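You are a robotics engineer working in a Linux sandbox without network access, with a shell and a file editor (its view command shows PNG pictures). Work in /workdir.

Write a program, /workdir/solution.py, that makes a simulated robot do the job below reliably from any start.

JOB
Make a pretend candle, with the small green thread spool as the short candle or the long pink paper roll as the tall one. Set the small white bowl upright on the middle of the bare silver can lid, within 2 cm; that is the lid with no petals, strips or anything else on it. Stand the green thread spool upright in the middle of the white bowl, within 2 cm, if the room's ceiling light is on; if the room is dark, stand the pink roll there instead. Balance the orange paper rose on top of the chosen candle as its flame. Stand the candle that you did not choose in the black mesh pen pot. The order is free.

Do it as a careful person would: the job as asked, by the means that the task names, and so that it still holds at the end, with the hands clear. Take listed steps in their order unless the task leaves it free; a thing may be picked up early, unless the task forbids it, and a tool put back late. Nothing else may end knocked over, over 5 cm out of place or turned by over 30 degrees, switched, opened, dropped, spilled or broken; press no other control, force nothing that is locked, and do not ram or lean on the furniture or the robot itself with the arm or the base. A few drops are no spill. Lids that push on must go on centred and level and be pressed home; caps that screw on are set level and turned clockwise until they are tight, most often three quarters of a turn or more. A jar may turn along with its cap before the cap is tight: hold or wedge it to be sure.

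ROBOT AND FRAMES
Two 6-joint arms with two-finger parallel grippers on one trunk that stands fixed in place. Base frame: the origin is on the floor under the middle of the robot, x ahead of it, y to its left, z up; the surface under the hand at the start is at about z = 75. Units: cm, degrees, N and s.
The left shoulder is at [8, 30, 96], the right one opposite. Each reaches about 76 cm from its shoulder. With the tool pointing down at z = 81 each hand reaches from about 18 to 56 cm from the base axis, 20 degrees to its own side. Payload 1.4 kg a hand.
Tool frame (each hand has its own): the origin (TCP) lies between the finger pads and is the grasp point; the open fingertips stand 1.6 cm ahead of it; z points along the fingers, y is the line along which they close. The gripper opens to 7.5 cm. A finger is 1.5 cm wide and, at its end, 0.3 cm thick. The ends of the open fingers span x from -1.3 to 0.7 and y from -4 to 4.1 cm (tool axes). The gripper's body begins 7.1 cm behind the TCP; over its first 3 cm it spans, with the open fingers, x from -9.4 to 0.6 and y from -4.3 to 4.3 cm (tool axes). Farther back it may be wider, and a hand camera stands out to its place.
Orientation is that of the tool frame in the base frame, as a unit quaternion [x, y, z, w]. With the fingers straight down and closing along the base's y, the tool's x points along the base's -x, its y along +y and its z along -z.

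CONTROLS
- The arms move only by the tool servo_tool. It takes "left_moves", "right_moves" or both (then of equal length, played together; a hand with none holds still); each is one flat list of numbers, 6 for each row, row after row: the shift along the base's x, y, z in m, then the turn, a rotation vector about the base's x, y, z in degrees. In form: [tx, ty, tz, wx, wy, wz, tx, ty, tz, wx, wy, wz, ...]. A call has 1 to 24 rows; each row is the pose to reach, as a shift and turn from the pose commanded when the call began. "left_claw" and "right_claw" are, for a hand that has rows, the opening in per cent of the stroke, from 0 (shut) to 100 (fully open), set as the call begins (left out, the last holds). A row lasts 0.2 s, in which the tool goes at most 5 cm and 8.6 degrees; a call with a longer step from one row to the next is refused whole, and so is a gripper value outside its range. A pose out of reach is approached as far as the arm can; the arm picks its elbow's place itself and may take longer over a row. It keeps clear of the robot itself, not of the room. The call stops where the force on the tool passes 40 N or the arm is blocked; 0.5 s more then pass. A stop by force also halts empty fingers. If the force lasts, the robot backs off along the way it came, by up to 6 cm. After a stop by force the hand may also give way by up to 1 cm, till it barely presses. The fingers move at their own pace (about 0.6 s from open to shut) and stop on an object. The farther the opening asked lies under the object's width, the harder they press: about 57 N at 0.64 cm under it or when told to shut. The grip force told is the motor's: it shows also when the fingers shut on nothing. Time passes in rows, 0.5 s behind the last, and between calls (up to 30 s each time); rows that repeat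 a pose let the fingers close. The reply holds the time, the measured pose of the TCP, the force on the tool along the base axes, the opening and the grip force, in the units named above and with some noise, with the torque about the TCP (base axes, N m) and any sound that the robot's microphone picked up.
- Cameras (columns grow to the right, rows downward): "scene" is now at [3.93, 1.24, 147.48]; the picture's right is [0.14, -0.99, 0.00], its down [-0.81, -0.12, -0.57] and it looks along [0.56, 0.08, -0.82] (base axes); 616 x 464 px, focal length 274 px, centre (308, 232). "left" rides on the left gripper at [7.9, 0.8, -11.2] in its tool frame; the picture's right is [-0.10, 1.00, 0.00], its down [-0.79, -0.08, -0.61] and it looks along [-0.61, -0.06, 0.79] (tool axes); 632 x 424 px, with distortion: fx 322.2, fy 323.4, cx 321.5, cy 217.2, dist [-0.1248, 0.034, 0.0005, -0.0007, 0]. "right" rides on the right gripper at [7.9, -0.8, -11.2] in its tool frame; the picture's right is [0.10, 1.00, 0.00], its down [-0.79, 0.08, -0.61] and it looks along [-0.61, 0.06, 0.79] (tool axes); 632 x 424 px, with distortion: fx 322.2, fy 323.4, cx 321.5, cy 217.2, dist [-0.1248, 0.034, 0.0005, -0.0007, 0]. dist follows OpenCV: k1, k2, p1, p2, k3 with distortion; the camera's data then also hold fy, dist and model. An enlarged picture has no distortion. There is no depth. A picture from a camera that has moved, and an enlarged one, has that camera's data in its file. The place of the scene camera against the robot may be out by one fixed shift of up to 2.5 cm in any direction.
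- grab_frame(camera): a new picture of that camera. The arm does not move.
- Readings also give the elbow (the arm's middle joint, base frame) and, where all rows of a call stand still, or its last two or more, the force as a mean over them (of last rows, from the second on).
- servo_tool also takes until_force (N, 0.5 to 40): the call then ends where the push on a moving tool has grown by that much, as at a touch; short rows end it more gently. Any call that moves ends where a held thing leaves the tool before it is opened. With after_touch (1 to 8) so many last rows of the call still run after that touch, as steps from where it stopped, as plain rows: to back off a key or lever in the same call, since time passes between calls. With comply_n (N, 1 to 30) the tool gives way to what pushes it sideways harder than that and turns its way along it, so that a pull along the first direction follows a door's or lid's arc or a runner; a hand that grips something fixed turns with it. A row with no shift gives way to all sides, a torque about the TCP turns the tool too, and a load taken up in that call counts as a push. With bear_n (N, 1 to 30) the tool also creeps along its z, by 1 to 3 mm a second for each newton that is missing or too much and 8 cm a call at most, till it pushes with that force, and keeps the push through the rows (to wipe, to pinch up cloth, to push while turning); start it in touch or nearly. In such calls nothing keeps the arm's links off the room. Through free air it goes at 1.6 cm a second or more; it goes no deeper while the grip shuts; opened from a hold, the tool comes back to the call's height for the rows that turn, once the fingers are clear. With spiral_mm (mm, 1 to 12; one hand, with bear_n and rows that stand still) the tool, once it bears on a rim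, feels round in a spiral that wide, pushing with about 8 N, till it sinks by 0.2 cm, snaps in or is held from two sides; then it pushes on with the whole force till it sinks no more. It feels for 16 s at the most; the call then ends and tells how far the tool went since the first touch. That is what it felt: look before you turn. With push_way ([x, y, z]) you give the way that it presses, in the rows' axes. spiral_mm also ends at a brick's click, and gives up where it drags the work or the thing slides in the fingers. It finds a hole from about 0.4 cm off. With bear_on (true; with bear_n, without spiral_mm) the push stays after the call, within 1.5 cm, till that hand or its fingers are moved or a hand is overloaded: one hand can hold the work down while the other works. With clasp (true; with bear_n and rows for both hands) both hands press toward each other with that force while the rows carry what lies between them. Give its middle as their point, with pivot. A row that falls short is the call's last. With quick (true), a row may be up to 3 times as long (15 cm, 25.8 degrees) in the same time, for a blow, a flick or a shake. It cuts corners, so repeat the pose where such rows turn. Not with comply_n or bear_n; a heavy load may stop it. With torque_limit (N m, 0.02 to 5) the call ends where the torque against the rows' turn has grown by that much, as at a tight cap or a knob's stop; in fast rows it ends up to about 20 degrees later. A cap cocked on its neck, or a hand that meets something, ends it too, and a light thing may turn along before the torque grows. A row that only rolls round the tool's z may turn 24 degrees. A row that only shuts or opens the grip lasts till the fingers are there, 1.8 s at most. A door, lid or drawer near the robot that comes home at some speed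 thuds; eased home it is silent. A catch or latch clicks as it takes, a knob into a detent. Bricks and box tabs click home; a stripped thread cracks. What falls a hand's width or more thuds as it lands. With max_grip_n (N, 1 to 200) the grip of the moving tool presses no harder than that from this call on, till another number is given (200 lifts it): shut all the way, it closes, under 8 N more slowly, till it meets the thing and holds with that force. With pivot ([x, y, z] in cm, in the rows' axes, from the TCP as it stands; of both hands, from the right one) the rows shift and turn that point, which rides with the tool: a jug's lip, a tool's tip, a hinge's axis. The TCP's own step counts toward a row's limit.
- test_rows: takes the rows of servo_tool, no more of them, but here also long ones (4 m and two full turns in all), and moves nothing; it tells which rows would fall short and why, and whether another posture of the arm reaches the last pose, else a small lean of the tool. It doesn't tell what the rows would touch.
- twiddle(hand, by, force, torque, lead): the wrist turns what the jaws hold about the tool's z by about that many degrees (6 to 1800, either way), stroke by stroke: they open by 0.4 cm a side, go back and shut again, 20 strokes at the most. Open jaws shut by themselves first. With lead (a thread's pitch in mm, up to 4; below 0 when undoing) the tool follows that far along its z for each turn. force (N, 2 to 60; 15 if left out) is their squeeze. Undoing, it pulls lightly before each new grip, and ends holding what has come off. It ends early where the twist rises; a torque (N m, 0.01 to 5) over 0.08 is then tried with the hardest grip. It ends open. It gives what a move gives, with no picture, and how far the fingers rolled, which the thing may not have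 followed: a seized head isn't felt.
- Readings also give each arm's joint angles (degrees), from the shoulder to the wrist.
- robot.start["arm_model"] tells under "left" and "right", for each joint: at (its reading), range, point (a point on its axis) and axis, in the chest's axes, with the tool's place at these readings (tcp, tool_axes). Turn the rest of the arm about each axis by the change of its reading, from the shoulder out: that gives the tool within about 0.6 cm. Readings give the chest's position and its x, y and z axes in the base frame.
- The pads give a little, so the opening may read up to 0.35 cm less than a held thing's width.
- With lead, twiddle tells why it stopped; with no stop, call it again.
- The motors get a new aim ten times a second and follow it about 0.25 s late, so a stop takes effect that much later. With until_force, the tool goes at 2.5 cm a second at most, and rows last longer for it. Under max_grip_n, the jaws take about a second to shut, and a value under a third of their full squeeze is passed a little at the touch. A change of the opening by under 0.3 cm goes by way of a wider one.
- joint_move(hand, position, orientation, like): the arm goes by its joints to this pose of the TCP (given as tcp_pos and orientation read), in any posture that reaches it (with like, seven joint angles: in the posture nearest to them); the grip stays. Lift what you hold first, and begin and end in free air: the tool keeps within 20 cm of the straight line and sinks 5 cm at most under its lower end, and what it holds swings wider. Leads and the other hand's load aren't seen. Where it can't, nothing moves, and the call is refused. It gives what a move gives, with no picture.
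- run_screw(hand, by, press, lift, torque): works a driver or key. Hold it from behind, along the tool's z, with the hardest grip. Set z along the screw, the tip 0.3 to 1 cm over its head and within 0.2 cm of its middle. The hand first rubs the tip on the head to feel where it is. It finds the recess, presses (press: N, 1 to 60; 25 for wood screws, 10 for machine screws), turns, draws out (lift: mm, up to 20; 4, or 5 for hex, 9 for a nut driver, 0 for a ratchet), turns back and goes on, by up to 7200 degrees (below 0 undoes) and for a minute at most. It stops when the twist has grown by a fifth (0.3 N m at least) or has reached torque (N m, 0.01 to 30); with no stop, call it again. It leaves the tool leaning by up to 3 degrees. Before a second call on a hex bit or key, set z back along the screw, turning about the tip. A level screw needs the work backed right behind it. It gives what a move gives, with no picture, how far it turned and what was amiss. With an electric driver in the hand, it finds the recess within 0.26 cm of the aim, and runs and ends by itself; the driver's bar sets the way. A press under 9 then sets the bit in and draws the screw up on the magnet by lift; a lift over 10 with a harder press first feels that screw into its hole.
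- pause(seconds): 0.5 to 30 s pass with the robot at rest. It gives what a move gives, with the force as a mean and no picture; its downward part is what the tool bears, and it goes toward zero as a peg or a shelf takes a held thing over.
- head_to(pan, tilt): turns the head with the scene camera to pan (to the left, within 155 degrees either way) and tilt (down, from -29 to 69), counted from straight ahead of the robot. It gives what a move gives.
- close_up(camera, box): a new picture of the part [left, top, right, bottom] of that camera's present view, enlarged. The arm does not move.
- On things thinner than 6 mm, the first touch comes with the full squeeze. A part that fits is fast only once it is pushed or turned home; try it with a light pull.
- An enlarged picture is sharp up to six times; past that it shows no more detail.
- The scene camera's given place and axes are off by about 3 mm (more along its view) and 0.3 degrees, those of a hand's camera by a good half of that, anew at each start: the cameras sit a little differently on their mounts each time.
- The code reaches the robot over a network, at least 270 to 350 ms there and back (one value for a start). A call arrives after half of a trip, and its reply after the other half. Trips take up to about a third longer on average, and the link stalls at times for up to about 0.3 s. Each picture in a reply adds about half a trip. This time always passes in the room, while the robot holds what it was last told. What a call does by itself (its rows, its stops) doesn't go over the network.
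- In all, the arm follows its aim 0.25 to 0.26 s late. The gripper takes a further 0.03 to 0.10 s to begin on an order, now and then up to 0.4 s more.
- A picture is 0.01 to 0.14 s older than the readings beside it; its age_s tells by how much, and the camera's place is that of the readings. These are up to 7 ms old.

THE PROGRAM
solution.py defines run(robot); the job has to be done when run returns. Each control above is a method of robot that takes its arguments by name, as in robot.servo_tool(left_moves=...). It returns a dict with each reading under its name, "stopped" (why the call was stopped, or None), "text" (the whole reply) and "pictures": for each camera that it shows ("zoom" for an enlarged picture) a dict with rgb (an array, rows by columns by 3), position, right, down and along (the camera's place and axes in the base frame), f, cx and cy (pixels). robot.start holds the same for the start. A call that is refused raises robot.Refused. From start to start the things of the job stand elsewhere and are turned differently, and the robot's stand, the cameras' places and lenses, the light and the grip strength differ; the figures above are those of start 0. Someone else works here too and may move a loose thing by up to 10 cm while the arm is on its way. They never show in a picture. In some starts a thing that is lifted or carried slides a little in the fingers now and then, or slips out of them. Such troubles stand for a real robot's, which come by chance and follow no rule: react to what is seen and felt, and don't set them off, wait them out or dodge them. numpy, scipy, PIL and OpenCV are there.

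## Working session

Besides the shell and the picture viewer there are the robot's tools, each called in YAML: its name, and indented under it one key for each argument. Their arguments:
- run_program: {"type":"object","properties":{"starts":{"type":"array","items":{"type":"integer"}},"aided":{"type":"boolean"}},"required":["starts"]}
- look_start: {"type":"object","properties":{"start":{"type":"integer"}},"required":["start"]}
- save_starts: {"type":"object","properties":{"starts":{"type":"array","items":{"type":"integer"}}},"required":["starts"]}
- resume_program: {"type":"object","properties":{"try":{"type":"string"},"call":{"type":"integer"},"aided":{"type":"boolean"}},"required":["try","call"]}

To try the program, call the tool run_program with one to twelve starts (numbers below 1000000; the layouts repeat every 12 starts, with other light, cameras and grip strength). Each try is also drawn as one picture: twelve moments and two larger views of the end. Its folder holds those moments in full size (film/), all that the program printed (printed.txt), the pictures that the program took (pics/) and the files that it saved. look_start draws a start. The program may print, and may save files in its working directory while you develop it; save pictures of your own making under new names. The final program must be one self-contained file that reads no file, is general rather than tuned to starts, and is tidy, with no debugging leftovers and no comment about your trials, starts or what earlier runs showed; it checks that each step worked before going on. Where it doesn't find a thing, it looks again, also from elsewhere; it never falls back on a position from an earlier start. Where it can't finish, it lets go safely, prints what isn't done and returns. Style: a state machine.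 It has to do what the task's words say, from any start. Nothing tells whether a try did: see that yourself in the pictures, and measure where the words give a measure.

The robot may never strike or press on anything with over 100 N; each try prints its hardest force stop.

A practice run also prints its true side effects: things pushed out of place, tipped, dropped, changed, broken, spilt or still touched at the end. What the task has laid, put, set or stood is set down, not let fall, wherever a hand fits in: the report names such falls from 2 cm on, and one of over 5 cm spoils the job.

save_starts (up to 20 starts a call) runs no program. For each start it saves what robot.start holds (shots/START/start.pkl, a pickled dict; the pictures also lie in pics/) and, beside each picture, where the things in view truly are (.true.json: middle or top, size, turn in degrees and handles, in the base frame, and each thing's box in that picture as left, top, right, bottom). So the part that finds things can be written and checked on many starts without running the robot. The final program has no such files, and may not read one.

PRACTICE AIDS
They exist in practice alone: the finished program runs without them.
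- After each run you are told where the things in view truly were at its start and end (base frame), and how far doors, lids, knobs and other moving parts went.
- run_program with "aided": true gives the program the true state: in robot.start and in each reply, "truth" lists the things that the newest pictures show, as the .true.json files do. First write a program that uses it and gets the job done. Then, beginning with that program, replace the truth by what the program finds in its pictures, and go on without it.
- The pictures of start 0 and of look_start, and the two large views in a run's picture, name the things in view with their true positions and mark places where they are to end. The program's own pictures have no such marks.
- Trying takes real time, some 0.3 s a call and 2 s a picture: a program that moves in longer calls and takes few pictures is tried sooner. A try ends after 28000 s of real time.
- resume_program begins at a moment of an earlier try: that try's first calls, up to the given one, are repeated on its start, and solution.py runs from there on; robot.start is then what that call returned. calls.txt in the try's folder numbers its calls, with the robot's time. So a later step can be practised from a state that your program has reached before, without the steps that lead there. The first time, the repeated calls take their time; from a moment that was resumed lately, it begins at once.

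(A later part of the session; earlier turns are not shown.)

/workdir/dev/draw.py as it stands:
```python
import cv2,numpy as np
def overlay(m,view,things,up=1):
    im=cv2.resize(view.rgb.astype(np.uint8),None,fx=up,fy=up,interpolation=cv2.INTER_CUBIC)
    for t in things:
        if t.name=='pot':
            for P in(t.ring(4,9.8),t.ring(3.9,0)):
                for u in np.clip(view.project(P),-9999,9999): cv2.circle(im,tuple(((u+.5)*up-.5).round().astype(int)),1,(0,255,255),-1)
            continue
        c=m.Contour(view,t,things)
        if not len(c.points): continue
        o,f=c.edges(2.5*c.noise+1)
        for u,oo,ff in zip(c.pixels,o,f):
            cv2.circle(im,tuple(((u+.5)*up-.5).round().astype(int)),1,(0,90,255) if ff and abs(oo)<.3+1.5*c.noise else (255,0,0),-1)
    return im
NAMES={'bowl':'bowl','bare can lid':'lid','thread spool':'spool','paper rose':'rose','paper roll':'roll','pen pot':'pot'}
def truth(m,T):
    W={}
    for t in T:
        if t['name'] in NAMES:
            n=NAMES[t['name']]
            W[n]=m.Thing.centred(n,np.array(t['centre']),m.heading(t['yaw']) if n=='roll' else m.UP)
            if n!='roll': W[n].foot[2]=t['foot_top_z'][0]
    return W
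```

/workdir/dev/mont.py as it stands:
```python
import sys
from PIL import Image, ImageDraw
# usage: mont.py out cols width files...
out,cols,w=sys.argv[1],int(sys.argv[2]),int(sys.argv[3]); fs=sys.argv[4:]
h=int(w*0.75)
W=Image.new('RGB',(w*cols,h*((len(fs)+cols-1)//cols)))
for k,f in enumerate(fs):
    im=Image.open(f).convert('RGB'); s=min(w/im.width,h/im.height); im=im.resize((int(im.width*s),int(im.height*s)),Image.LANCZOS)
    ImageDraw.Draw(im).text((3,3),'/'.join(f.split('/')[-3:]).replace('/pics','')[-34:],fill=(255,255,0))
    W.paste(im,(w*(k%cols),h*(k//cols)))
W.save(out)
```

```bash
cd /workdir; cat src/c_arms.py src/d_planner.py; cat dev/hook.py; cat dev/show.py; cat dev/vl.py
```

```text
# ---------------------------------------------------------------- the arms

@dataclass(frozen=True)
class Grip:
    opening: float      # of the fingers on the way in and out
    force: float
    widths: tuple       # the opening lies between these when the thing is held


GRIPS = {'bowl': Grip(3.6, 30, (0.2, 1.3)), 'spool': Grip(5.2, 15, (2.0, 3.1)),
         'rose': Grip(7.5, 10, (3.6, 5.7)), 'roll': Grip(4.6, 15, (1.5, 2.5))}
STROKE = 7.5


class Trouble(Exception):
    """A step did not go as it should."""


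class Kinematics:
    """Joint angles for tool poses and back, from the robot's own model of an arm."""

    def __init__(self, model, chest):
        moving = [low < high for low, high in model['range']]
        self.rest, self.limits, points, axes = (np.array(model[key])[moving]
                                                for key in ('at', 'range', 'point', 'axis'))
        self.points, self.axes = points + chest, unit(axes)
        self.home = Pose(np.add(model['tcp'], chest),
                         Rotation.from_matrix(np.transpose(model['tool_axes'])).as_matrix())
        pillar, shoulder, elbow, knuckle, side, spindle = self.points
        wrist = spindle + self.axes[5] * ((side - spindle) @ self.axes[5])
        self.wrist = self.home.inverse().apply(wrist[None])
        self.root = np.append(pillar[:2], shoulder[2])
        self.links = norm(np.diff([self.root, shoulder, elbow, knuckle, wrist], axis=0))
        self.signs = np.sign(np.sum(self.axes * [UP, Y, Y, Y, X, UP], axis=1))
        self.rest_bends = self.bends(self.home[None])[0]

    def bends(self, poses):
        """The turn at each joint, counted from an arm that points straight up."""
        offset, upper, fore, last = self.links
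        wrist = poses.apply(self.wrist)[:, 0] - self.root
        azimuth = np.arctan2(wrist[:, 1], wrist[:, 0])
        local = turn(np.degrees(-azimuth)[:, None] * UP) @ poses.R @ FINGERS_DOWN
        pitch = np.arctan2(local[:, 0, 2], local[:, 2, 2])
        side = np.arcsin(np.clip(-local[:, 1, 2], -1, 1))
        roll = np.arctan2(local[:, 1, 0], local[:, 1, 1])
        out = norm(wrist[:, :2]) + last * np.sin(pitch) - offset
        up = wrist[:, 2] + last * np.cos(pitch)
        elbow = np.arccos(np.clip((out ** 2 + up ** 2 - upper ** 2 - fore ** 2) / (2 * upper * fore), -1, 1))
        shoulder = np.arctan2(out, up) - np.arctan2(fore * np.sin(elbow), upper + fore * np.cos(elbow))
        return np.degrees(np.column_stack([azimuth, shoulder, elbow, pitch - shoulder - elbow, side, roll]))

    def margin(self, bends):
        """Degrees left to the nearest joint limit or to a stretched elbow."""
        angles = self.rest + self.signs * (bends - self.rest_bends)
        room = np.minimum(angles - self.limits[:, 0], self.limits[:, 1] - angles)
        return np.minimum(room.min(axis=1), bends[:, 2] - 15)

    def poses(self, bends):
        result = STILL
        for point, axis, change in zip(self.points, self.axes, (self.signs * (bends - self.rest_bends)).T):
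            R = turn(np.outer(change, axis))
            result = result @ Pose(point - R @ point, R)
        return result @ self.home


class Arm:
    """One arm, with poses in the frame in which the head camera sees the table."""

    def __init__(self, robot, side):
        self.robot, self.side = robot, side
        self.readings = robot.start
        self.kinematics = Kinematics(robot.start['arm_model'][side], robot.start['chest position'])
        self.error = STILL      # shift of the hand and its turn about the TCP, against the readings
        self.known_error = None     # the error at the last look that showed it well
        self.hold = None        # the thing in the fingers, in tool axes

    @property
    def read(self):
        return Pose(np.array(self.readings[f'{self.side}_tcp_pos']),
                    Rotation.from_quat(self.readings[f'{self.side}_orientation']).as_matrix())

    @property
    def pose(self):
        return Pose(self.read.p + self.error.p, self.error.R @ self.read.R)

    @property
    def opening(self):
        return self.readings[f'{self.side}_gripper_width']

    @property
    def held(self):
        return self.hold.moved(self.pose)

    def is_holding(self):
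        narrowest, widest = GRIPS[self.hold.name].widths
        return narrowest < self.opening < widest

    def correct(self, motion):
        true = motion @ self.pose
        self.error = Pose(true.p - self.read.p, true.R @ self.read.R.T)

    def bends(self, poses):
        return self.kinematics.bends(Pose(poses.p - self.error.p, self.error.R.T @ poses.R))

    def sweep(self, start, end):
        """The path on which all joints turn evenly from start to end."""
        first, last = self.bends(join(start[None], end[None]))
        share = np.linspace(0, 1, 3 + int(np.abs(last - first).max() / 3))[:, None]
        path = self.kinematics.poses(first + share * (last - first))
        path = Pose(path.p + self.error.p, self.error.R @ path.R)
        return path.shifted((1 - share) * (start.p - path.p[0]) + share * (end.p - path.p[-1]))

    def servo(self, shifts, rotations, **options):
        rows = np.column_stack([np.atleast_2d(shifts) / 100, np.atleast_2d(rotations)])
        self.readings = self.robot.servo_tool(**{f'{self.side}_moves': rows.ravel().tolist()}, **options)
        if self.readings['stopped']:
            raise Trouble(f"the {self.side} arm was stopped: {self.readings['stopped']}")

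    def follow(self, path, pace=2.5):
        """Move along a path with a soft start and stop, at pace cm a row."""
        path = join(self.pose[None], path[1:])
        turns = norm(turn_vector(path.R[1:] @ np.swapaxes(path.R[:-1], 1, 2)))
        effort = np.append(0, np.cumsum(np.maximum(norm(np.diff(path.p, axis=0)) / pace, turns / 6) + 1e-6))
        count = int(np.ceil(1.35 * effort[-1]))
        time = np.arange(1, count + 1) / count
        times = effort[-1] * np.minimum(time - 0.3 * np.sin(2 * np.pi * time) / (2 * np.pi), 1)
        rows = Pose(np.column_stack([np.interp(times, effort, column) for column in path.p.T]),
                    Slerp(effort, Rotation.from_matrix(path.R))(times).as_matrix())
        origin = path[0]
        for first in range(0, count, 24):
            part = rows[first:first + 24]
            self.servo(part.p - origin.p, turn_vector(part.R @ origin.R.T))
            origin = part[-1]

    def go(self, goal, tolerance=0.5, pace=1.5):
        """Go straight to goal, making up for the soft joints."""
        for _ in range(5):
            if norm(goal.p - self.pose.p) < tolerance and norm(turn_vector(goal.R @ self.pose.R.T)) < 2:
                return
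            self.follow(line(self.pose, goal), pace)
        if norm(goal.p - self.pose.p) > tolerance + 1:
            raise Trouble(f'the {self.side} hand did not get to its place')

    def lower(self, goal, leeway, beyond):
        """Sink onto goal in ever shorter steps; return whether the hand met something there.

        It counts as met when it stops following within leeway above goal. It goes no more than beyond below.
        """
        lag = shortfall = 0.0
        while self.pose.p[2] > goal.p[2] - beyond:
            before = self.pose.p
            step = np.clip((before[2] - goal.p[2] - leeway) / 2, 0.25, 1.5)
            self.servo(np.append(np.clip(0.6 * (goal.p - before)[:2], -0.3, 0.3), -step), np.zeros(3))
            short = self.pose.p[2] - before[2] + step
            lag, shortfall = max(0.6 * lag + short - 0.03, 0), shortfall + short
            if lag > 0.25 and self.pose.p[2] < goal.p[2] + leeway:
                return True
            if shortfall > 2.2:
                raise Trouble(f'something holds the {self.side} hand up')
        return False

    def set_fingers(self, opening, force=15):
        claw = float(np.clip(100 * opening / STROKE, 0, 100))
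        self.servo(np.zeros(3), np.zeros(3), max_grip_n=force, **{f'{self.side}_claw': claw})


# ---------------------------------------------------------------- planning

HOVER = 6.0             # how far back from a thing the open hand stops to look
STEEPEST = 50           # tilt of the fingers at which the hand camera comes down to their level
BODY = corners(HAND_BOXES)
PLATFORM = np.array([17.0, 95.0])   # x and z of the front upper edge of the robot's platform


def spun(pose, thing):
    """The pose at every angle round the thing's axis."""
    spins = turn(np.arange(0, 360, 10)[:, None] * thing.axis)
    return Pose(thing.middle - spins @ thing.middle, spins) @ pose


def grasps(thing, rise):
    """Ways to hold the thing: a cost, and the stack of hand poses that hold it in that way."""
    if thing.lying:
        yield from lying_grasps(thing)
        return
    frame = Pose(thing.foot + rise * thing.axis, swing(UP, thing.axis))
    for tilt in range(0, STEEPEST + 1, 10):
        cost = 0.004 * (tilt - 15) ** 2
        if thing.name == 'bowl':
            for side in (-1, 1):
                rim = Pose(np.array([0, side * 4.6, 3.1]), pointing(0, tilt, -15 * side))
                yield 2 * cost, spun(frame @ rim, thing)
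        else:
            R = pointing(0, tilt)
            height = {'spool': 3.1, 'rose': fingertip_drop(R) + 0.4, 'roll': thing.shape.height - 1.5}[thing.name]
            yield cost, spun(frame @ Pose(height * UP, R), thing)


def lying_grasps(thing):
    offsets = (-6, -4.5, -3, 0, 3, 4.5, 6) if thing.name == 'roll' else (0,)
    yaw = np.degrees(np.arctan2(thing.axis[1], thing.axis[0]))
    for way, offset, tilt in product((0, 180), offsets, (-30, -20, -10, 0, 15, 30, 45)):
        R = pointing(yaw + way, tilt)
        contact = thing.middle + offset * thing.axis
        rise = fingertip_drop(R) + 0.3 - thing.shape.radius
        yield 0.002 * tilt ** 2, Pose(contact + rise * UP, R)[None]


def delivering(pose, thing, goal):
    """The hand pose that brings a thing held from pose to goal.

    Where the hand would have to lie too flat, the spool is set on its edge to rock onto its foot.
    """
    place = thing.motion_to(goal) @ pose
    excess = min(angle_between(place.R[:, 2], -UP) - STEEPEST, 12)
    if thing.name == 'spool' and not goal.lying and excess > 0:
        hinge = unit(np.cross(place.R[:, 2], -UP))
        place = Pose.about(goal.foot, UP * thing.shape.radius * np.radians(excess), hinge * excess) @ place
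    return place


def headroom(thing, others):
    """How far the thing must rise to be well clear of what it stands in."""
    rims = [other.foot[2] + other.shape.height for other in others
            if other.name in ('bowl', 'pot') and apart(other.foot, thing.middle) < other.shape.radius + 1]
    return 3.5 + max([0, *(rim - thing.bottom for rim in rims)])


@dataclass
class Plan:
    arm: Arm
    thing: Thing        # as it rests now
    goal: Thing         # as it is to rest
    pick: Pose
    opening: float
    holder: str = None  # what the goal is on or in; None for the bare table


class Planner:
    """Chooses hand poses and paths that the arms reach without touching anything."""

    def __init__(self, arms, things, view, clutter):
        self.arms, self.things, self.view, self.clutter = arms, things, view, clutter

    def others(self, name):
        return [thing for thing in self.things if thing.name != name]

    def gap(self, poses, opening, others):
        """For each pose, how near the hand comes to the things, the table and the platform."""
        body = poses.apply(BODY)
        fingers = poses.apply(corners(hand_boxes(opening)))[..., 2].min(axis=1)
        gaps = [body[..., 2].min(axis=1) - TABLE - 0.5, (body[..., ::2] - PLATFORM).max(axis=2).min(axis=1),
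                np.where(fingers > TABLE - 0.4, np.inf, 0)]
        near = [thing.points() for thing in others if apart(thing.middle, poses.p).min() < 32]
        if near:
            gaps.append(hand_gap(poses, opening, np.concatenate(near)))
        return np.min(gaps, axis=0)

    def exposure(self, poses):
        """For each pose, how much of the hand is low down where the head camera saw clutter."""
        points = poses.apply(np.vstack([BODY, np.zeros((8, 3))]))
        low = np.clip((TABLE + 18 - points[..., 2]) / 18, 0, 1)
        return np.mean(low * sample(self.clutter, self.view.project(points)), axis=1)

    def hidden_pot(self, pose, goal):
        """The share of the pot that the hand hides from the head camera while it waits over it."""
        for pot in self.things:
            if pot.name == 'pot' and apart(pot.foot, goal.foot) < 2:
                rings = np.vstack([pot.ring(pot.shape.radius, height, 8) for height in (0, pot.shape.height)])
                waiting = pose.shifted(headroom(goal, [pot]) * UP)
                return hand_hides(waiting, 2, self.view.eye, rings, 1.5).mean()
        return 0.0

    def rate(self, arm, poses, thing, opening):
        """The cost of taking or leaving the thing at each pose; infinite where it cannot be done."""
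        others = self.others(thing.name)
        stages = [poses, poses.shifted(HOVER * poses.way_back()), poses.shifted(headroom(thing, others) * UP)]
        bends = [arm.bends(stage) for stage in stages]
        margin = np.min([arm.kinematics.margin(stage) for stage in bends], axis=0)
        costs = np.full(len(margin), np.inf)
        reached = margin > 3
        if reached.any():
            gap = np.min([self.gap(stage[reached], opening, others) for stage in stages[:2]], axis=0)
            costs[reached] = (np.where(gap > 0.25, 3 * np.maximum(3 - gap, 0) ** 2, np.inf)
                              + 0.04 * np.maximum(18 - margin[reached], 0) ** 2
                              + 0.0003 * np.sum(bends[0][reached, 4:] ** 2, axis=1)
                              + 30 * poses.R[reached, 2, 1] ** 2
                              + 40 * self.exposure(poses[reached]))
        return costs

    def placing(self, arm, pose, thing, goal):
        """The cost, the hand pose and the thing's lower end for bringing it to goal, held from pose."""
        best = np.inf, None, thing
        for way in (thing, thing.flipped()) if thing.lying else (thing,):
            poses = spun(delivering(pose, way, goal), goal)
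            costs = self.rate(arm, poses, goal, GRIPS[thing.name].opening)
            costs += 0.01 * norm(turn_vector(poses.R @ pose.R.T))
            for index in np.flatnonzero(costs < best[0]):
                costs[index] += 12 * self.hidden_pot(poses[index], goal)
            if costs.min() < best[0]:
                best = costs.min(), poses[costs.argmin()], way
        return best

    def transfer(self, thing, goal):
        """The best plan for bringing a thing to goal, or None. A thing in the bowl is held higher and closer."""
        in_bowl = any(other.name == 'bowl' and thing.rests_on(other) for other in self.things)
        opening = GRIPS[thing.name].opening - 1.0 * in_bowl
        picks = []
        for arm, (cost, poses) in product(self.arms, list(grasps(thing, 0.5 * in_bowl))):
            costs = cost + self.rate(arm, poses, thing, opening)
            picks.append((costs.min(), arm, poses[costs.argmin()]))
        best, best_cost = None, np.inf
        for cost, arm, pick in sorted(picks, key=lambda item: item[0]):
            if cost >= best_cost:
                break
            cost += self.placing(arm, pick, thing, goal)[0]
            if cost < best_cost:
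                best, best_cost = Plan(arm, thing, goal, pick, opening), cost
        return best

    def free_spots(self, thing):
        """Poses for the thing on bare table with room round them, the nearest first."""
        laid = thing.lying or thing.name == 'roll'
        axes = [heading(yaw) for yaw in range(0, 180, 30)] if laid else [UP]
        rise = thing.shape.radius if laid else thing.shape.height / 2
        middles = np.array(list(product(range(32, 53, 5), range(-30, 31, 5), [TABLE + rise])))
        for middle, axis in product(middles[np.argsort(apart(middles, thing.middle))], axes):
            spot = Thing.centred(thing.name, middle, axis)
            points = spot.points()
            if (all(other.distance(points).min() > 3.5 for other in self.others(thing.name))
                    and points[:, 0].min() > TABLE_EDGE + 4
                    and sample(self.clutter, self.view.project(points)).max() < 0.2):
                yield spot

    def set_aside(self, thing, goal=None):
        """A plan that takes the thing to a free spot from which it can go on to goal, or None."""
        for spot in self.free_spots(thing):
            plan = self.transfer(thing, spot)
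            if plan and (goal is None or self.transfer(spot, goal)):
                return plan
        return None

    def topmost(self, thing):
        load = [other for other in self.things if other.name in GRIPS and other.rests_on(thing)]
        return self.topmost(load[0]) if load else thing

    def step(self, thing, holder):
        """The next transfer on the thing's way onto its holder, or None."""
        goal = Thing(thing.name, holder.seat, UP)
        intruders = [other for other in self.others(thing.name) if other.name in GRIPS
                     and other is not holder and other.gap(goal) < 0.3]
        first = self.topmost(intruders[0] if intruders else thing)
        if first is not thing or thing.name == 'rose' and thing.tilt > 10:
            return self.set_aside(first)
        too_deep = holder.name == 'pot' and thing.shape.height < holder.shape.height
        for rise in np.arange(0, 5, 0.5) if too_deep else (0,):
            plan = self.transfer(thing, Thing(thing.name, goal.foot + rise * UP, UP))
            if plan:
                plan.holder = holder.name
                return plan
        return self.set_aside(thing, goal)

    def lookout(self, thing):
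        """An arm and a pose from which its camera sees the thing from another side than the head does."""
        above = Thing(thing.name, thing.middle + 4 * UP, UP)
        poses = join(*(spun(Pose(above.foot, pointing(0, tilt)), above) for tilt in (0, 20, 40)))
        hovers = poses.shifted(HOVER * poses.way_back())
        sights = unit(thing.middle - hovers.apply(LENS[None])[:, 0])
        gain = 0.5 * np.minimum(angle_between(sights, unit(thing.middle - self.view.eye)), 40)
        costs = np.array([self.rate(arm, poses, above, STROKE) - gain for arm in self.arms])
        side, index = np.unravel_index(costs.argmin(), costs.shape)
        return (self.arms[side], hovers[index]) if np.isfinite(costs.min()) else (None, None)

    def route(self, arm, goal):
        """Paths up, across and down that take the hand to goal, no higher than it needs to be."""
        others = self.others(arm.hold and arm.hold.name)

        def gaps(poses):
            result = self.gap(poses, arm.opening, others)
            if arm.hold:
                load = poses.apply(arm.hold.points())
                distances = [load[..., 2] - TABLE, *(thing.distance(load) for thing in others)]
                result = np.minimum(result, np.min(distances, axis=(0, 2)))
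            return result

        best, best_cost = None, np.inf
        for rise, fall in sorted(product((0, 3, 6, 10, 15, 21), repeat=2), key=sum):
            if rise + fall >= best_cost:
                break
            start, end = arm.pose.shifted(rise * UP), goal.shifted(fall * UP)
            if arm.kinematics.margin(arm.bends(join(start[None], end[None]))).min() < -2 and rise + fall:
                continue
            legs = [line(arm.pose, start), arm.sweep(start, end), line(end, goal)]
            path = join(*legs)
            from_ends = np.minimum(norm(path.p - arm.pose.p), norm(path.p - goal.p))
            gap = gaps(path)
            short = np.max(np.minimum(3.0, min(gap[0], gap[-1]) + 0.3 * from_ends) - gap)
            cost = rise + fall + 30 * short + 60 * self.exposure(legs[1]).mean()
            if not arm.hold:
                cost += 3 * max(TABLE + SHAPES['pot'].height + 3 - legs[1].p[:, 2].min(), 0)
            if cost < best_cost and gap.min() > min(0.3, gap[0] - 0.1):
                best, best_cost = [leg for leg, size in zip(legs, (rise, 1, fall)) if size], cost
        if best is None:
            raise Trouble(f'the {arm.side} hand has no free way')
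        return best


# ================= dev hook
import sys, pickle, traceback, time as _time
sys.path.insert(0, '/workdir/dev')
import draw as _draw
_m = sys.modules.get(__name__) or type(sys)('m')
_m = type(sys)('m'); _m.__dict__.update(globals())
np.set_printoptions(suppress=True, linewidth=200, precision=2)
_log = open('dev.txt', 'w', buffering=1); _servo = []; _job = []; _truth = {}
class _Views:
    def __init__(s): s.n = 0; s.f = open('views.pkl', 'wb')
    def __len__(s): return s.n
    def append(s, item):
        tag, v, ev, tr = item
        pickle.dump(dict(tag=tag, jpg=cv2.imencode('.png', v.rgb.astype(np.uint8))[1], cam=(v.camera.p, v.camera.R), focal=v.focal, centre=v.centre, dist=v.distortion, hands=[(p.p, p.R, o) for p, o in v.hands], things=[(t.name, t.foot, t.axis) for t in ev], truth=tr), s.f); s.f.flush(); s.n += 1
    def extend(s, items):
        for i in items: s.append(i)
_views = _Views(); _pending = []
def _say(*a): print(*a, file=_log)
class _Spy:
    def __init__(s, r): s._r = r; s.start = r.start; s.Refused = r.Refused; s.n = 0; s.clock = 0
    def __getattr__(s, k):
        f = getattr(s._r, k)
        def g(**kw):
            s.n += 1
            r = f(**kw)
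            s.clock = r.get('clock', s.clock)
            for t in r.get('truth') or []:
                if t['name'] in _draw.NAMES: _truth[_draw.NAMES[t['name']]] = t
            if k == 'servo_tool':
                h = 'left' if 'left_moves' in kw else 'right'; rows = np.reshape(kw[h + '_moves'], (-1, 6))
                _servo.append((h, rows, {k: v for k, v in r.items() if k not in ('pictures', 'truth', 'text')}))
                _say(f'    #{s.n} {h[0]} {len(rows)}', rows[-1, :3] * 100, rows[-1, 3:].round(0), '->', np.array(r[h + '_tcp_pos']), 'F', np.array(r[h + '_ft_force']).round(0), 'w', r[h + '_gripper_width'], r['stopped'] or '', ('SOUND ' + r['text'].split('sound')[1][:80].replace('\n', ' ')) if 'sound' in r['text'] else '')
            return r
        return g
def _err(t):
    if t.name not in _truth: return ''
    T = _truth[t.name]; return f"{t.name}{t.middle - T['centre']}t{t.tilt:.0f}/{T['tilt']}"
def _wrap(name):
    f = getattr(Job, name)
    def g(self, *a, **k):
        if not _job: _job.append(self)
        if name.upper() in State.__members__: _say(f'{name.upper()} #{self.robot.n} t={self.robot.clock}')
        t0 = _time.process_time()
        try: r = f(self, *a, **k)
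        except Trouble as e:
            _say('  TROUBLE', name, e); raise
        if name == 'look':
            arm = a[0]; ev = self.everything()
            _say('  look', len(_views), 'err', arm.error.p, turn_vector(arm.error.R).round(1), {t.name: round(s, 2) for t in ev if t.name != 'pot' for s in [support([r], t, ev)] if s is not None})
            _views.append(('look', r, ev, dict(_truth)))
        if name == 'check_load': _say('  load', self.arm.hold.middle, self.arm.hold.axis, _err(self.arm.held), support([a[0]], self.arm.held, self.everything()))
        if name in ('confirm', 'check_pot'):
            n = a[1] if name == 'confirm' else 'pot'
            _say('  confirm', r, _err(self.world[n]), _err(self.arm.held) if n == 'pot' else '')
            if n == 'pot': _views.append(('pot', self._zoom, self.everything(), dict(_truth)))
        if name == 'zoom_on': self._zoom = r
        if name == 'update':
            if r: _say('  lost', r)
            for v in a[0]:
                if not hasattr(v, 'kept') and v.eye[2] > 135: v.kept = 1; _pending.append(v)
        if name in ('survey', 'search', 'retry', 'approach'):
            if name != 'approach': _say('  world', len(_views), 'missing', self.missing(), ' '.join(_err(t) or f'{t.name}{t.foot}t{t.tilt:.0f}' for t in self.world.values()))
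            _views.extend(('survey', v, self.everything(), dict(_truth)) for v in _pending); _pending.clear()
        if name == 'decide' and r is State.APPROACH: _say('  plan', self.plan.thing.name, self.plan.holder, self.arm.side, self.plan.goal.middle, self.plan.goal.axis, 'pick', self.plan.pick.p, self.plan.pick.R[:, 2])
        return r
    setattr(Job, name, g)
for _n in 'survey inspect search decide approach grasp carry aim set_down release recover retry let_go look confirm check_pot check_load update zoom_on'.split(): _wrap(_n)
_tri = triangulate
def triangulate(head, hand, name, world):
    r = _tri(head, hand, name, world); ev = [*world.values(), *([r] if r else [])]
    _say('  triangulate', len(_views), r and (_err(r), r.middle, r.axis), _truth.get(name)); _views.extend(('tri', v, ev, dict(_truth)) for v in (head, hand)); return r
_lower = Arm.lower
def _low(self, goal, *a):
    r = _lower(self, goal, *a); _say('  touch', r, self.pose.p - goal.p); return r
Arm.lower = _low
_run = run
def run(robot):
    try: _run(_Spy(robot))
    except Exception: traceback.print_exc(file=_log); print(traceback.format_exc()[-700:])
    finally:
        import resource; _say('MAXRSS MB', resource.getrusage(resource.RUSAGE_SELF).ru_maxrss // 1024, 'cpu', round(_time.process_time()))
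        pickle.dump(_truth, open('truth.pkl', 'wb')); pickle.dump(({k: v for k, v in robot.start.items() if k != 'pictures'}, _servo), open('servo.pkl', 'wb'))
# show.py RUN i j k ... -> /tmp/m.png
from vl import *
import draw,subprocess
want=[int(a) for a in sys.argv[2:]]; fs={}
for r,i,d in load('/workdir/runs/'+sys.argv[1]):
    if i in want:
        fs[i]=f'/tmp/v{i:02d}.jpg'; cv2.imwrite(fs[i],draw.overlay(m,view(d),things(d))[...,::-1])
subprocess.run(['python3','/workdir/dev/mont.py','/tmp/m.png',str(min(len(fs),2 if len(fs)<5 else 3)),'632' if len(fs)<5 else '500',*[fs[i] for i in want if i in fs]])
import sys,pickle,glob; sys.path.insert(0,'/workdir/dev')
import main as m, numpy as np, cv2
np.set_printoptions(suppress=True,linewidth=200,precision=2)
def view(d):
    R=d['cam'][1]
    pic=dict(rgb=d['rgb'],position=d['cam'][0],right=R[:,0],down=R[:,1],along=R[:,2],f=d['focal'][0],fy=d['focal'][1],cx=d['centre'][0]+.5,cy=d['centre'][1]+.5,dist=d['dist'])
    return m.View(pic,m.STILL,[(m.Pose(p,R),o) for p,R,o in d['hands']])
def things(d): return [m.Thing(*t) for t in d['things']]
def true(d):
    W={}
    for n,t in d['truth'].items():
        c=np.array(t['centre']); flat=n=='roll' and t['tilt']==0
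        if flat and abs(c[2]-76.1)<.12: W[n]=m.Thing.centred(n,c,m.heading(t['yaw']))
        elif n!='roll' and t['tilt']==0 and t['foot_top_z'][0] in (75.0,75.1,75.2): W[n]=m.Thing(n,np.r_[c[:2],75+(0.17 if t['foot_top_z'][0]>75 else 0)],m.UP)
    return W
def shift(v,mo):
    v.camera=mo@v.camera; v.hands=[(mo@p,o) for p,o in v.hands]
def load(pat):
    for f in sorted(glob.glob(pat+'/views.pkl')):
        with open(f,'rb') as h:
            i=0
            while True:
                try: d=pickle.load(h)
                except Exception: break
                for e in (d if isinstance(d,list) else [d]):
                    if 'jpg' in e: e['rgb']=cv2.imdecode(e['jpg'],1)
                    yield f.split('/')[-2],i,e; i+=1
```

```bash
cd /workdir; sed -n 78,135p src/b_vision.py; cd dev; python3 show.py 015_start17009 2 3 5 6; cat ../runs/015_start17009/printed.txt | head -8; ls ../runs/015_start17009
```

```text
    """The part of a thing's outline that a view should show."""

    def __init__(self, view, thing, others):
        self.view, self.thing = view, thing
        self.scale = view.scale(thing.middle)
        parts = [thing.outline(view.eye, *outline[1:]) for outline in thing.shape.outlines]
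        points, normals = (np.concatenate(column) for column in zip(*parts))
        part = np.concatenate([np.full(len(p), i) for i, (p, _) in enumerate(parts)])
        seen = view.shows(points)
        sides = points[:, None] + normals[:, None] * np.array([[0.12], [-0.3]])
        sight = sides[:, :, None] + unit(view.eye - sides)[:, :, None] * np.arange(0.15, 14, 0.2)[:, None]
        if len(parts) > 1:
            seen &= thing.distance(sight[:, 0]).min(axis=1) > 0.04
        for other in others:
            if other.name not in (thing.name, 'lid'):
                seen &= other.distance(sight[:, :, 2:]).min(axis=(1, 2)) > 0.12
        for pose, opening in view.hands:
            seen &= ~hand_hides(pose, opening, view.eye, points, 0.15 + 3 / self.scale)
        self.points, self.part = points[seen], part[seen]
        self.pixels = view.project(self.points)
        along = view.project(self.points + 0.01 * np.cross(normals[seen], unit(self.points - view.eye)))
        outward = view.project(self.points + 0.01 * normals[seen]) - self.pixels
        self.normals = unit((along - self.pixels) @ np.array([[0, 1], [-1, 0]]))
        self.normals *= np.sign(np.sum(self.normals * outward, axis=1))[:, None]
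        self.noise = 0.7 + thing.shape.roughness * self.scale
        self.usable = np.sum(self.part == 0) >= 6

    def steps(self, shifts, width):
        """How much the tint falls outwards across the outline, at shifted places, in least steps."""
        result = np.zeros(shifts.shape[:2])
        for index, (name, *_) in enumerate(self.thing.shape.outlines):
            rows = self.part == index
            if rows.any():
                places = (self.pixels + BLOOM[name] * self.normals)[rows, None] + shifts[rows]
                step = width * self.normals[rows, None]
                image = self.view.tint(name)
                result[rows] = (sample(image, places - step) - sample(image, places + step)) / EDGE_STEP[name]
        return result

    def slide(self, reach):
        """Offsets along the normals from sliding the whole outline to where it fits best."""
        span = np.linspace(-reach, reach, 31)
        shifts = np.array(list(product(span, span)))
        steps = self.steps(np.broadcast_to(shifts, (len(self.points), *shifts.shape)), 2 + reach / 12)
        fit = np.clip(steps, -3, 3).mean(axis=0) - 0.4 * (norm(shifts) / reach) ** 2
        return self.normals @ shifts[fit.argmax()], np.full(len(self.points), fit.max() > 0.8)

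    def edges(self, reach):
        """Offsets along the normals to the strongest edges nearby, and where there is one."""
        span = np.arange(-np.ceil(reach), np.ceil(reach) + 0.1, 0.25)
        steps = self.steps(self.normals[:, None] * span[:, None], 1.0)
        best = np.argmax(steps * (1 - 0.3 * (span / span[-1]) ** 2), axis=1)
        found = (steps[np.arange(len(best)), best] > 1) & (best > 0) & (best < len(span) - 1)
        return span[best], found

    def support(self):
        offsets, found = self.edges(2.5 * self.noise + 1)
        close = found & (np.abs(offsets) < 0.3 + 1.5 * self.noise)
FAULT spool@far
The room is lit, so the spool is the candle.
Moving the bowl to the lid with the left hand.
Trouble while in AIM: the lid is not where it was
Trouble while in AIM: the lid is not where it was
Trouble while in AIM: the lid is not where it was
Moving the bowl to the lid with the left hand.
Trouble while in APPROACH: the bowl is not where it was
calls.txt
dev.txt
film
film.png
pics
printed.txt
servo.pkl
solution.py
truth.pkl
views.pkl
```

View /tmp/m.png

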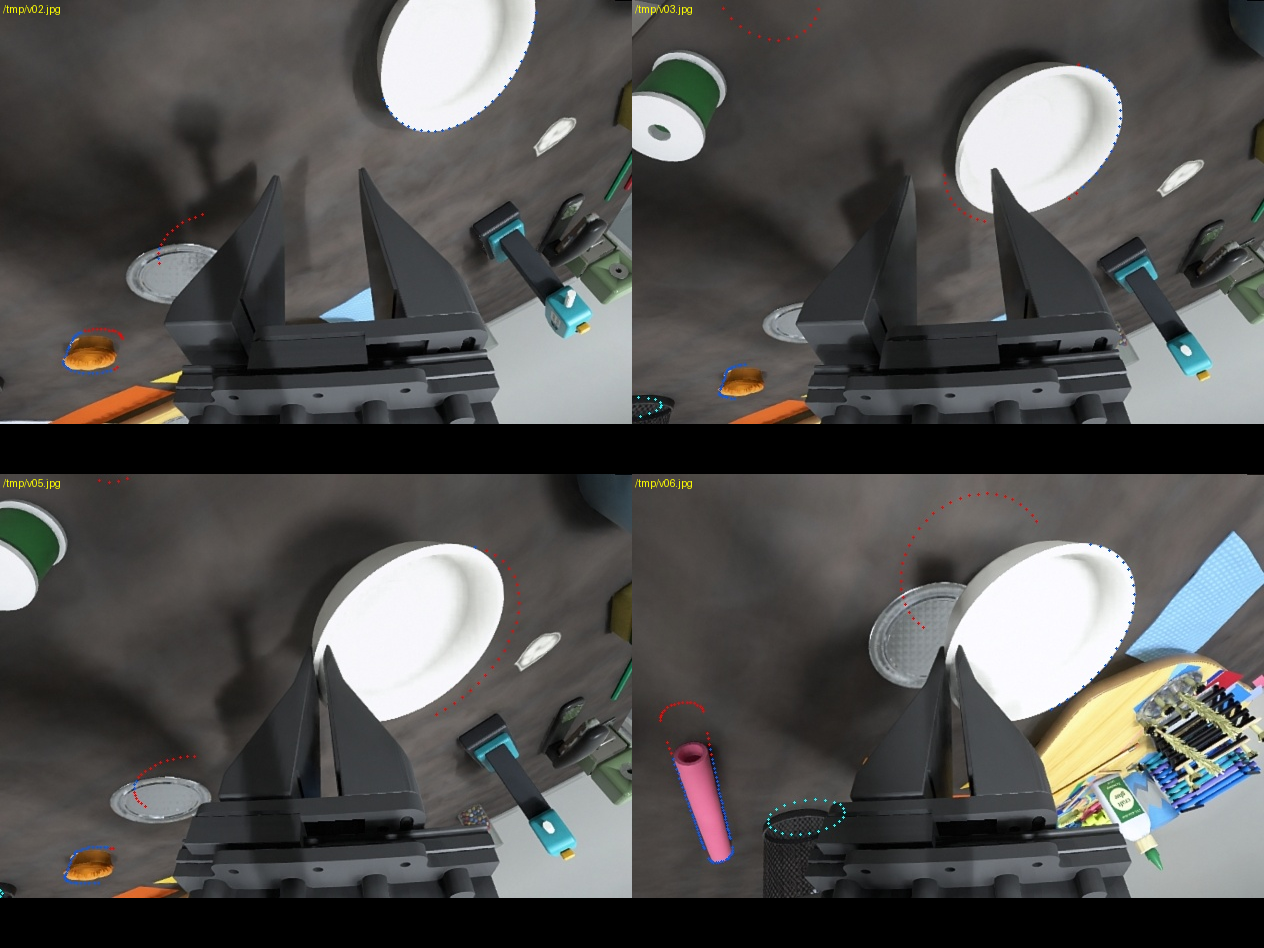

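```bash
cd /workdir; grep -v '^    #' runs/015_start11006/dev.txt | cut -c1-260 | sed -n 1,95p; cat dev/fault.py
```

```text
SURVEY #0 t=0
  world 0 missing [] pot[-0.45  1.6   0.  ]t0/0 bowl[-0.48  1.52 -0.05]t0/0 lid[-0.48  1.54 -0.  ]t0/0 rose[-0.45  1.44  0.  ]t0/0 spool[-0.44  1.53  0.05]t0/0 roll[-0.43  1.42  0.  ]t90/0
INSPECT #6 t=11.6
DECIDE #6 t=11.6
  plan bowl lid left [48.62 -2.76 77.  ] [0. 0. 1.] pick [50.49  7.06 78.1 ] [ 0.41 -0.11 -0.91]
APPROACH #6 t=11.6
  look 2 err [-0.59  0.89  0.37] [-1.3 -3.2 -0.4] {'bowl': 0.94, 'lid': 1.0, 'rose': 1.0}
  confirm True bowl[-0.48  1.51 -0.05]t0/0 
  look 3 err [-0.56  0.94  0.28] [-1.3 -3.2 -0.4] {'bowl': 0.91, 'lid': 1.0, 'rose': 1.0}
  confirm True bowl[-0.47  1.51 -0.05]t0/0 
GRASP #14 t=33.4
  look 5 err [-0.55  0.77  0.04] [-1.7 -3.  -0.8] {'lid': 1.0, 'rose': 1.0, 'bowl': 0.38}
  load [0.84 3.69 2.52] [-0.35  0.32 -0.88] bowl[-0.54  1.41 -0.17]t3/4 1.0
CARRY #19 t=39.9
AIM #21 t=44.9
  look 6 err [-0.73  0.86 -0.13] [-2.7 -2.9 -0.9] {'lid': 1.0, 'rose': 1.0, 'bowl': 1.0}
  load [0.88 3.67 2.56] [-0.35  0.32 -0.88] bowl[-0.48  1.6  -0.14]t2/2 1.0
  confirm True lid[-0.48  1.53  0.  ]t0/0 
  look 7 err [-0.74  0.86 -0.23] [-2.5 -3.  -0.9] {'lid': 0.89, 'bowl': 1.0}
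  load [0.82 3.68 2.53] [-0.35  0.33 -0.88] bowl[-0.53  1.56 -0.08]t0/2 1.0
  confirm True lid[-0.48  1.54  0.  ]t0/0 
SET_DOWN #25 t=48.1
  touch False [ 0.21 -0.07 -0.08]
RELEASE #33 t=57.3
  look 8 err [-0.74  0.81 -0.08] [-2.3 -2.1 -0.4] {'lid': 0.6, 'roll': 1.0, 'bowl': 1.0}
  confirm True bowl[-0.35  1.6   0.  ]t0/0 
SURVEY #37 t=62.6
  world 9 missing [] pot[-0.45  1.6   0.  ]t0/0 lid[-0.41  1.53  0.  ]t0/0 rose[-0.46  1.44  0.  ]t0/0 spool[-0.44  1.54  0.05]t0/0 roll[-0.43  1.41  0.  ]t90/0 bowl[-0.36  1.5   0.  ]t0/0
INSPECT #46 t=75.9
DECIDE #46 t=75.9
  plan spool bowl left [48.84 -3.   78.  ] [0. 0. 1.] pick [44.16 16.54 78.1 ] [ 0.47 -0.17 -0.87]
APPROACH #46 t=75.9
  look 12 err [-0.3   1.1   0.73] [-0.7 -2.7 -0.7] {'lid': 0.83, 'rose': 1.0, 'spool': 0.92, 'roll': 1.0, 'bowl': 1.0}
  confirm True spool[-0.45  1.56  0.05]t0/0 
  look 13 err [-0.2   1.16  0.65] [-0.7 -2.7 -0.8] {'lid': 1.0, 'rose': 1.0, 'spool': 0.94, 'bowl': 1.0}
  confirm True spool[-0.45  1.56  0.05]t0/0 
GRASP #56 t=97.4
  look 15 err [-0.17  1.21  0.47] [-1.  -3.1 -1. ] {'lid': 0.97, 'rose': 1.0, 'bowl': 1.0, 'spool': 1.0}
  load [ 0.32 -0.08  0.85] [-0.49 -0.   -0.87] spool[-0.35  1.59 -0.17]t2/0 1.0
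CARRY #61 t=104.1
AIM #64 t=110.8
  look 16 err [-0.67  0.85  0.21] [-1.7 -3.  -1. ] {'rose': 1.0, 'bowl': 1.0, 'spool': 0.38}
  load [0.44 0.03 0.92] [-0.49 -0.   -0.87] spool[-0.51  1.7   0.01]t1/2 1.0
  confirm True bowl[-0.36  1.49  0.  ]t0/0 
  look 17 err [-0.68  0.8   0.18] [-2.  -3.6 -1.1] {'lid': 1.0, 'rose': 1.0, 'bowl': 1.0, 'spool': 0.5}
  load [ 0.3  -0.06  0.87] [-0.49  0.   -0.87] spool[-0.48  1.56 -0.03]t1/2 1.0
  confirm True bowl[-0.36  1.5   0.  ]t0/0 
  FAULT drop
RECOVER #71 t=120.6
SURVEY #74 t=127.3
  world 18 missing [] pot[-0.45  1.6   0.  ]t0/0 lid[-0.41  1.53 -0.  ]t0/0 rose[-0.45  1.44  0.  ]t0/0 roll[-0.43  1.41  0.  ]t90/0 bowl[-0.48  1.51  0.  ]t0/0 spool[-0.46  1.53 -0.05]t90/90
INSPECT #82 t=139.4
  look 20 err [-0.7   0.83  0.5 ] [-1.7 -3.3 -0.5] {'rose': 1.0, 'roll': 1.0, 'bowl': 1.0}
  triangulate 21 ('spool[-0.48  1.54 -0.05]t90/90', array([48.52, -2.56, 77.25]), array([-0.66,  0.75,  0.  ])) {'name': 'thread spool', 'centre': [49.0, -4.1, 77.3], 'size': [2.8, 2.8, 4.3], 'yaw': -139.0, 'tilt': 90, 'foot_top_z': [75.3, 79.2]}
DECIDE #93 t=171.7
  plan spool None left [42.   5.  76.4] [0.5  0.87 0.  ] pick [48.52 -2.56 77.88] [ 0.33 -0.38 -0.87]
APPROACH #93 t=171.7
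  look 23 err [-0.69  0.79  0.27] [-1.8 -3.3 -0.8] {'lid': 0.71, 'rose': 1.0, 'bowl': 1.0, 'spool': 0.91}
  confirm True spool[-0.5   1.59 -0.05]t90/90 
  look 24 err [-0.59  0.79  0.22] [-1.7 -2.9 -0.8] {'lid': 0.95, 'rose': 1.0, 'bowl': 1.0, 'spool': 0.87}
  confirm True spool[-0.49  1.59 -0.05]t90/90 
GRASP #104 t=192.8
  TROUBLE grasp the spool is not in the fingers
RECOVER #107 t=197.9
SURVEY #110 t=202.0
  world 26 missing [] pot[-0.45  1.6   0.  ]t0/0 lid[-0.39  1.6  -0.  ]t0/0 rose[-0.46  1.44  0.  ]t0/0 roll[-0.43  1.42  0.  ]t90/0 bowl[-0.47  1.51  0.  ]t0/0 spool[-0.35  1.51 -0.05]t90/90
INSPECT #118 t=214.5
  look 28 err [-0.69  0.81  0.38] [-1.6 -3.4 -0.4] {'rose': 1.0, 'roll': 1.0, 'bowl': 1.0}
  triangulate 29 ('spool[-0.39  1.5  -0.05]t90/90', array([48.61, -2.1 , 77.25]), array([-0.64,  0.77, -0.  ])) {'name': 'thread spool', 'centre': [49.0, -3.6, 77.3], 'size': [2.8, 2.8, 4.3], 'yaw': -140.0, 'tilt': 90, 'foot_top_z': [75.4, 79.2]}
DECIDE #129 t=246.3
  plan spool None left [47.  10.  76.4] [0.87 0.5  0.  ] pick [48.61 -2.1  77.89] [ 0.32 -0.38 -0.87]
APPROACH #129 t=246.3
  look 31 err [-0.68  0.85  0.33] [-1.7 -3.  -0.7] {'lid': 0.89, 'rose': 1.0, 'bowl': 1.0, 'spool': 0.91}
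  confirm True spool[-0.42  1.56 -0.05]t90/90 
  look 32 err [-0.62  0.85  0.27] [-1.6 -2.9 -0.6] {'lid': 0.85, 'rose': 1.0, 'bowl': 1.0, 'spool': 0.87}
  confirm True spool[-0.44  1.59 -0.05]t90/90 
GRASP #138 t=265.6
  TROUBLE grasp the spool is not in the fingers
RECOVER #140 t=269.9
SURVEY #144 t=275.0
  world 34 missing [] pot[-0.45  1.6   0.  ]t0/0 lid[-0.36  1.63 -0.  ]t0/0 rose[-0.46  1.45  0.  ]t0/0 roll[-0.43  1.42  0.  ]t90/0 bowl[-0.45  1.54  0.  ]t0/0 spool[-0.43  1.55 -0.05]t90/90
INSPECT #152 t=287.4
  look 36 err [-0.73  1.1   0.27] [2.5 2.  0.1] {'roll': 0.0, 'bowl': 1.0}
  triangulate 37 ('spool[-0.47  1.52 -0.05]t90/90', array([48.43, -2.48, 77.25]), array([-0.65,  0.76, -0.  ])) {'name': 'thread spool', 'centre': [48.9, -4.0, 77.3], 'size': [2.8, 2.8, 4.3], 'yaw': -140.0, 'tilt': 90, 'foot_top_z': [75.3, 79.2]}
DECIDE #162 t=318.6
  plan spool None left [42.   5.  76.4] [0.5  0.87 0.  ] pick [48.43 -2.48 77.89] [ 0.32 -0.38 -0.87]
APPROACH #162 t=318.6
  look 39 err [-0.72  0.89  0.52] [-1.5 -2.  -0.4] {'lid': 0.77, 'rose': 1.0, 'bowl': 1.0, 'spool': 0.91}
  confirm True spool[-0.53  1.56 -0.05]t90/90 
  look 40 err [-0.57  0.92  0.3 ] [-1.6 -2.6 -0.5] {'lid': 0.71, 'rose': 1.0, 'bowl': 1.0, 'spool': 0.83}
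  confirm True spool[-0.51  1.62 -0.05]t90/90 
GRASP #172 t=338.0
  TROUBLE grasp the spool is not in the fingers
RECOVER #174 t=342.1
SURVEY #178 t=347.2

# ---- practice faults: which one depends on the start number (taken from the working directory)
import os
_start = int(os.getcwd().rsplit('start', 1)[1])
_KINDS = ['spool@table', 'spool@bowl', 'rose@edge', 'roll@air', 'bowl@air', 'rose@off', 'roll@bowl', 'spool@far', 'bowl@off', 'rose@high']
_kind = _KINDS[_start // 1000 % 10]; _done = []
print('FAULT', _kind)
def _drop(job, shift=(0, 0, 0), rot=(0, 0, 0)):
    arm = job.arm; _done.append(1)
    sign = max((1, -1), key=lambda k: arm.kinematics.margin(arm.bends(Pose(arm.pose.p + shift, turn(k * np.array(rot)) @ arm.pose.R)[None]))[0]) if _kind != 'spool@table' else 1
    with suppress(Trouble): arm.go(Pose(arm.pose.p + shift, turn(sign * np.array(rot)) @ arm.pose.R), 0.5)
    arm.set_fingers(arm.opening + 2); _say('  FAULT drop'); raise Trouble('injected drop')
_carry, _setdown = Job.carry, Job.set_down
def _c(self):
    n = self.arm.hold.name; y = self.arm.pose.R[:, 1]
    if not _done:
        if (n, _kind) == ('spool', 'spool@table'): _drop(self, (0, 0, -2), y * 48)
        if (n, _kind) == ('spool', 'spool@far'): _drop(self, (0, 0, 3), y * 40)
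        if (n, _kind) == ('bowl', 'bowl@air'): _drop(self, (0, 0, 3), y * 15)
        if (n, _kind) == ('rose', 'rose@high'): _drop(self, (0, 0, 4), y * 25)
        if (n, _kind) == ('roll', 'roll@air'): _drop(self, (0, 0, 8), y * 25)
        if (n, _kind) == ('roll', 'roll@bowl'):
            d = (self.world['bowl'].foot - self.arm.held.middle) * (1, 1, 0); ax = self.arm.held.axis
            self.arm.go(self.arm.pose.shifted(3 * UP)); _drop(self, d - unit(d) * 4.5 + (0, 0, 0))
    return _carry(self)
def _s(self):
    n = self.arm.hold.name; y = self.arm.pose.R[:, 1]
    if not _done:
        if (n, _kind) == ('spool', 'spool@bowl'): _drop(self, (0, 0, 1.5), y * 42)
        if (n, _kind) == ('rose', 'rose@edge'): _drop(self, heading(_start * 77) * 2.3 - UP)
        if (n, _kind) == ('rose', 'rose@off'): _drop(self, heading(_start * 77) * 3.6)
        if (n, _kind) == ('bowl', 'bowl@off'): _drop(self, heading(_start * 77) * 3.5 - UP)
    return _setdown(self)
Job.carry, Job.set_down = _c, _s
```

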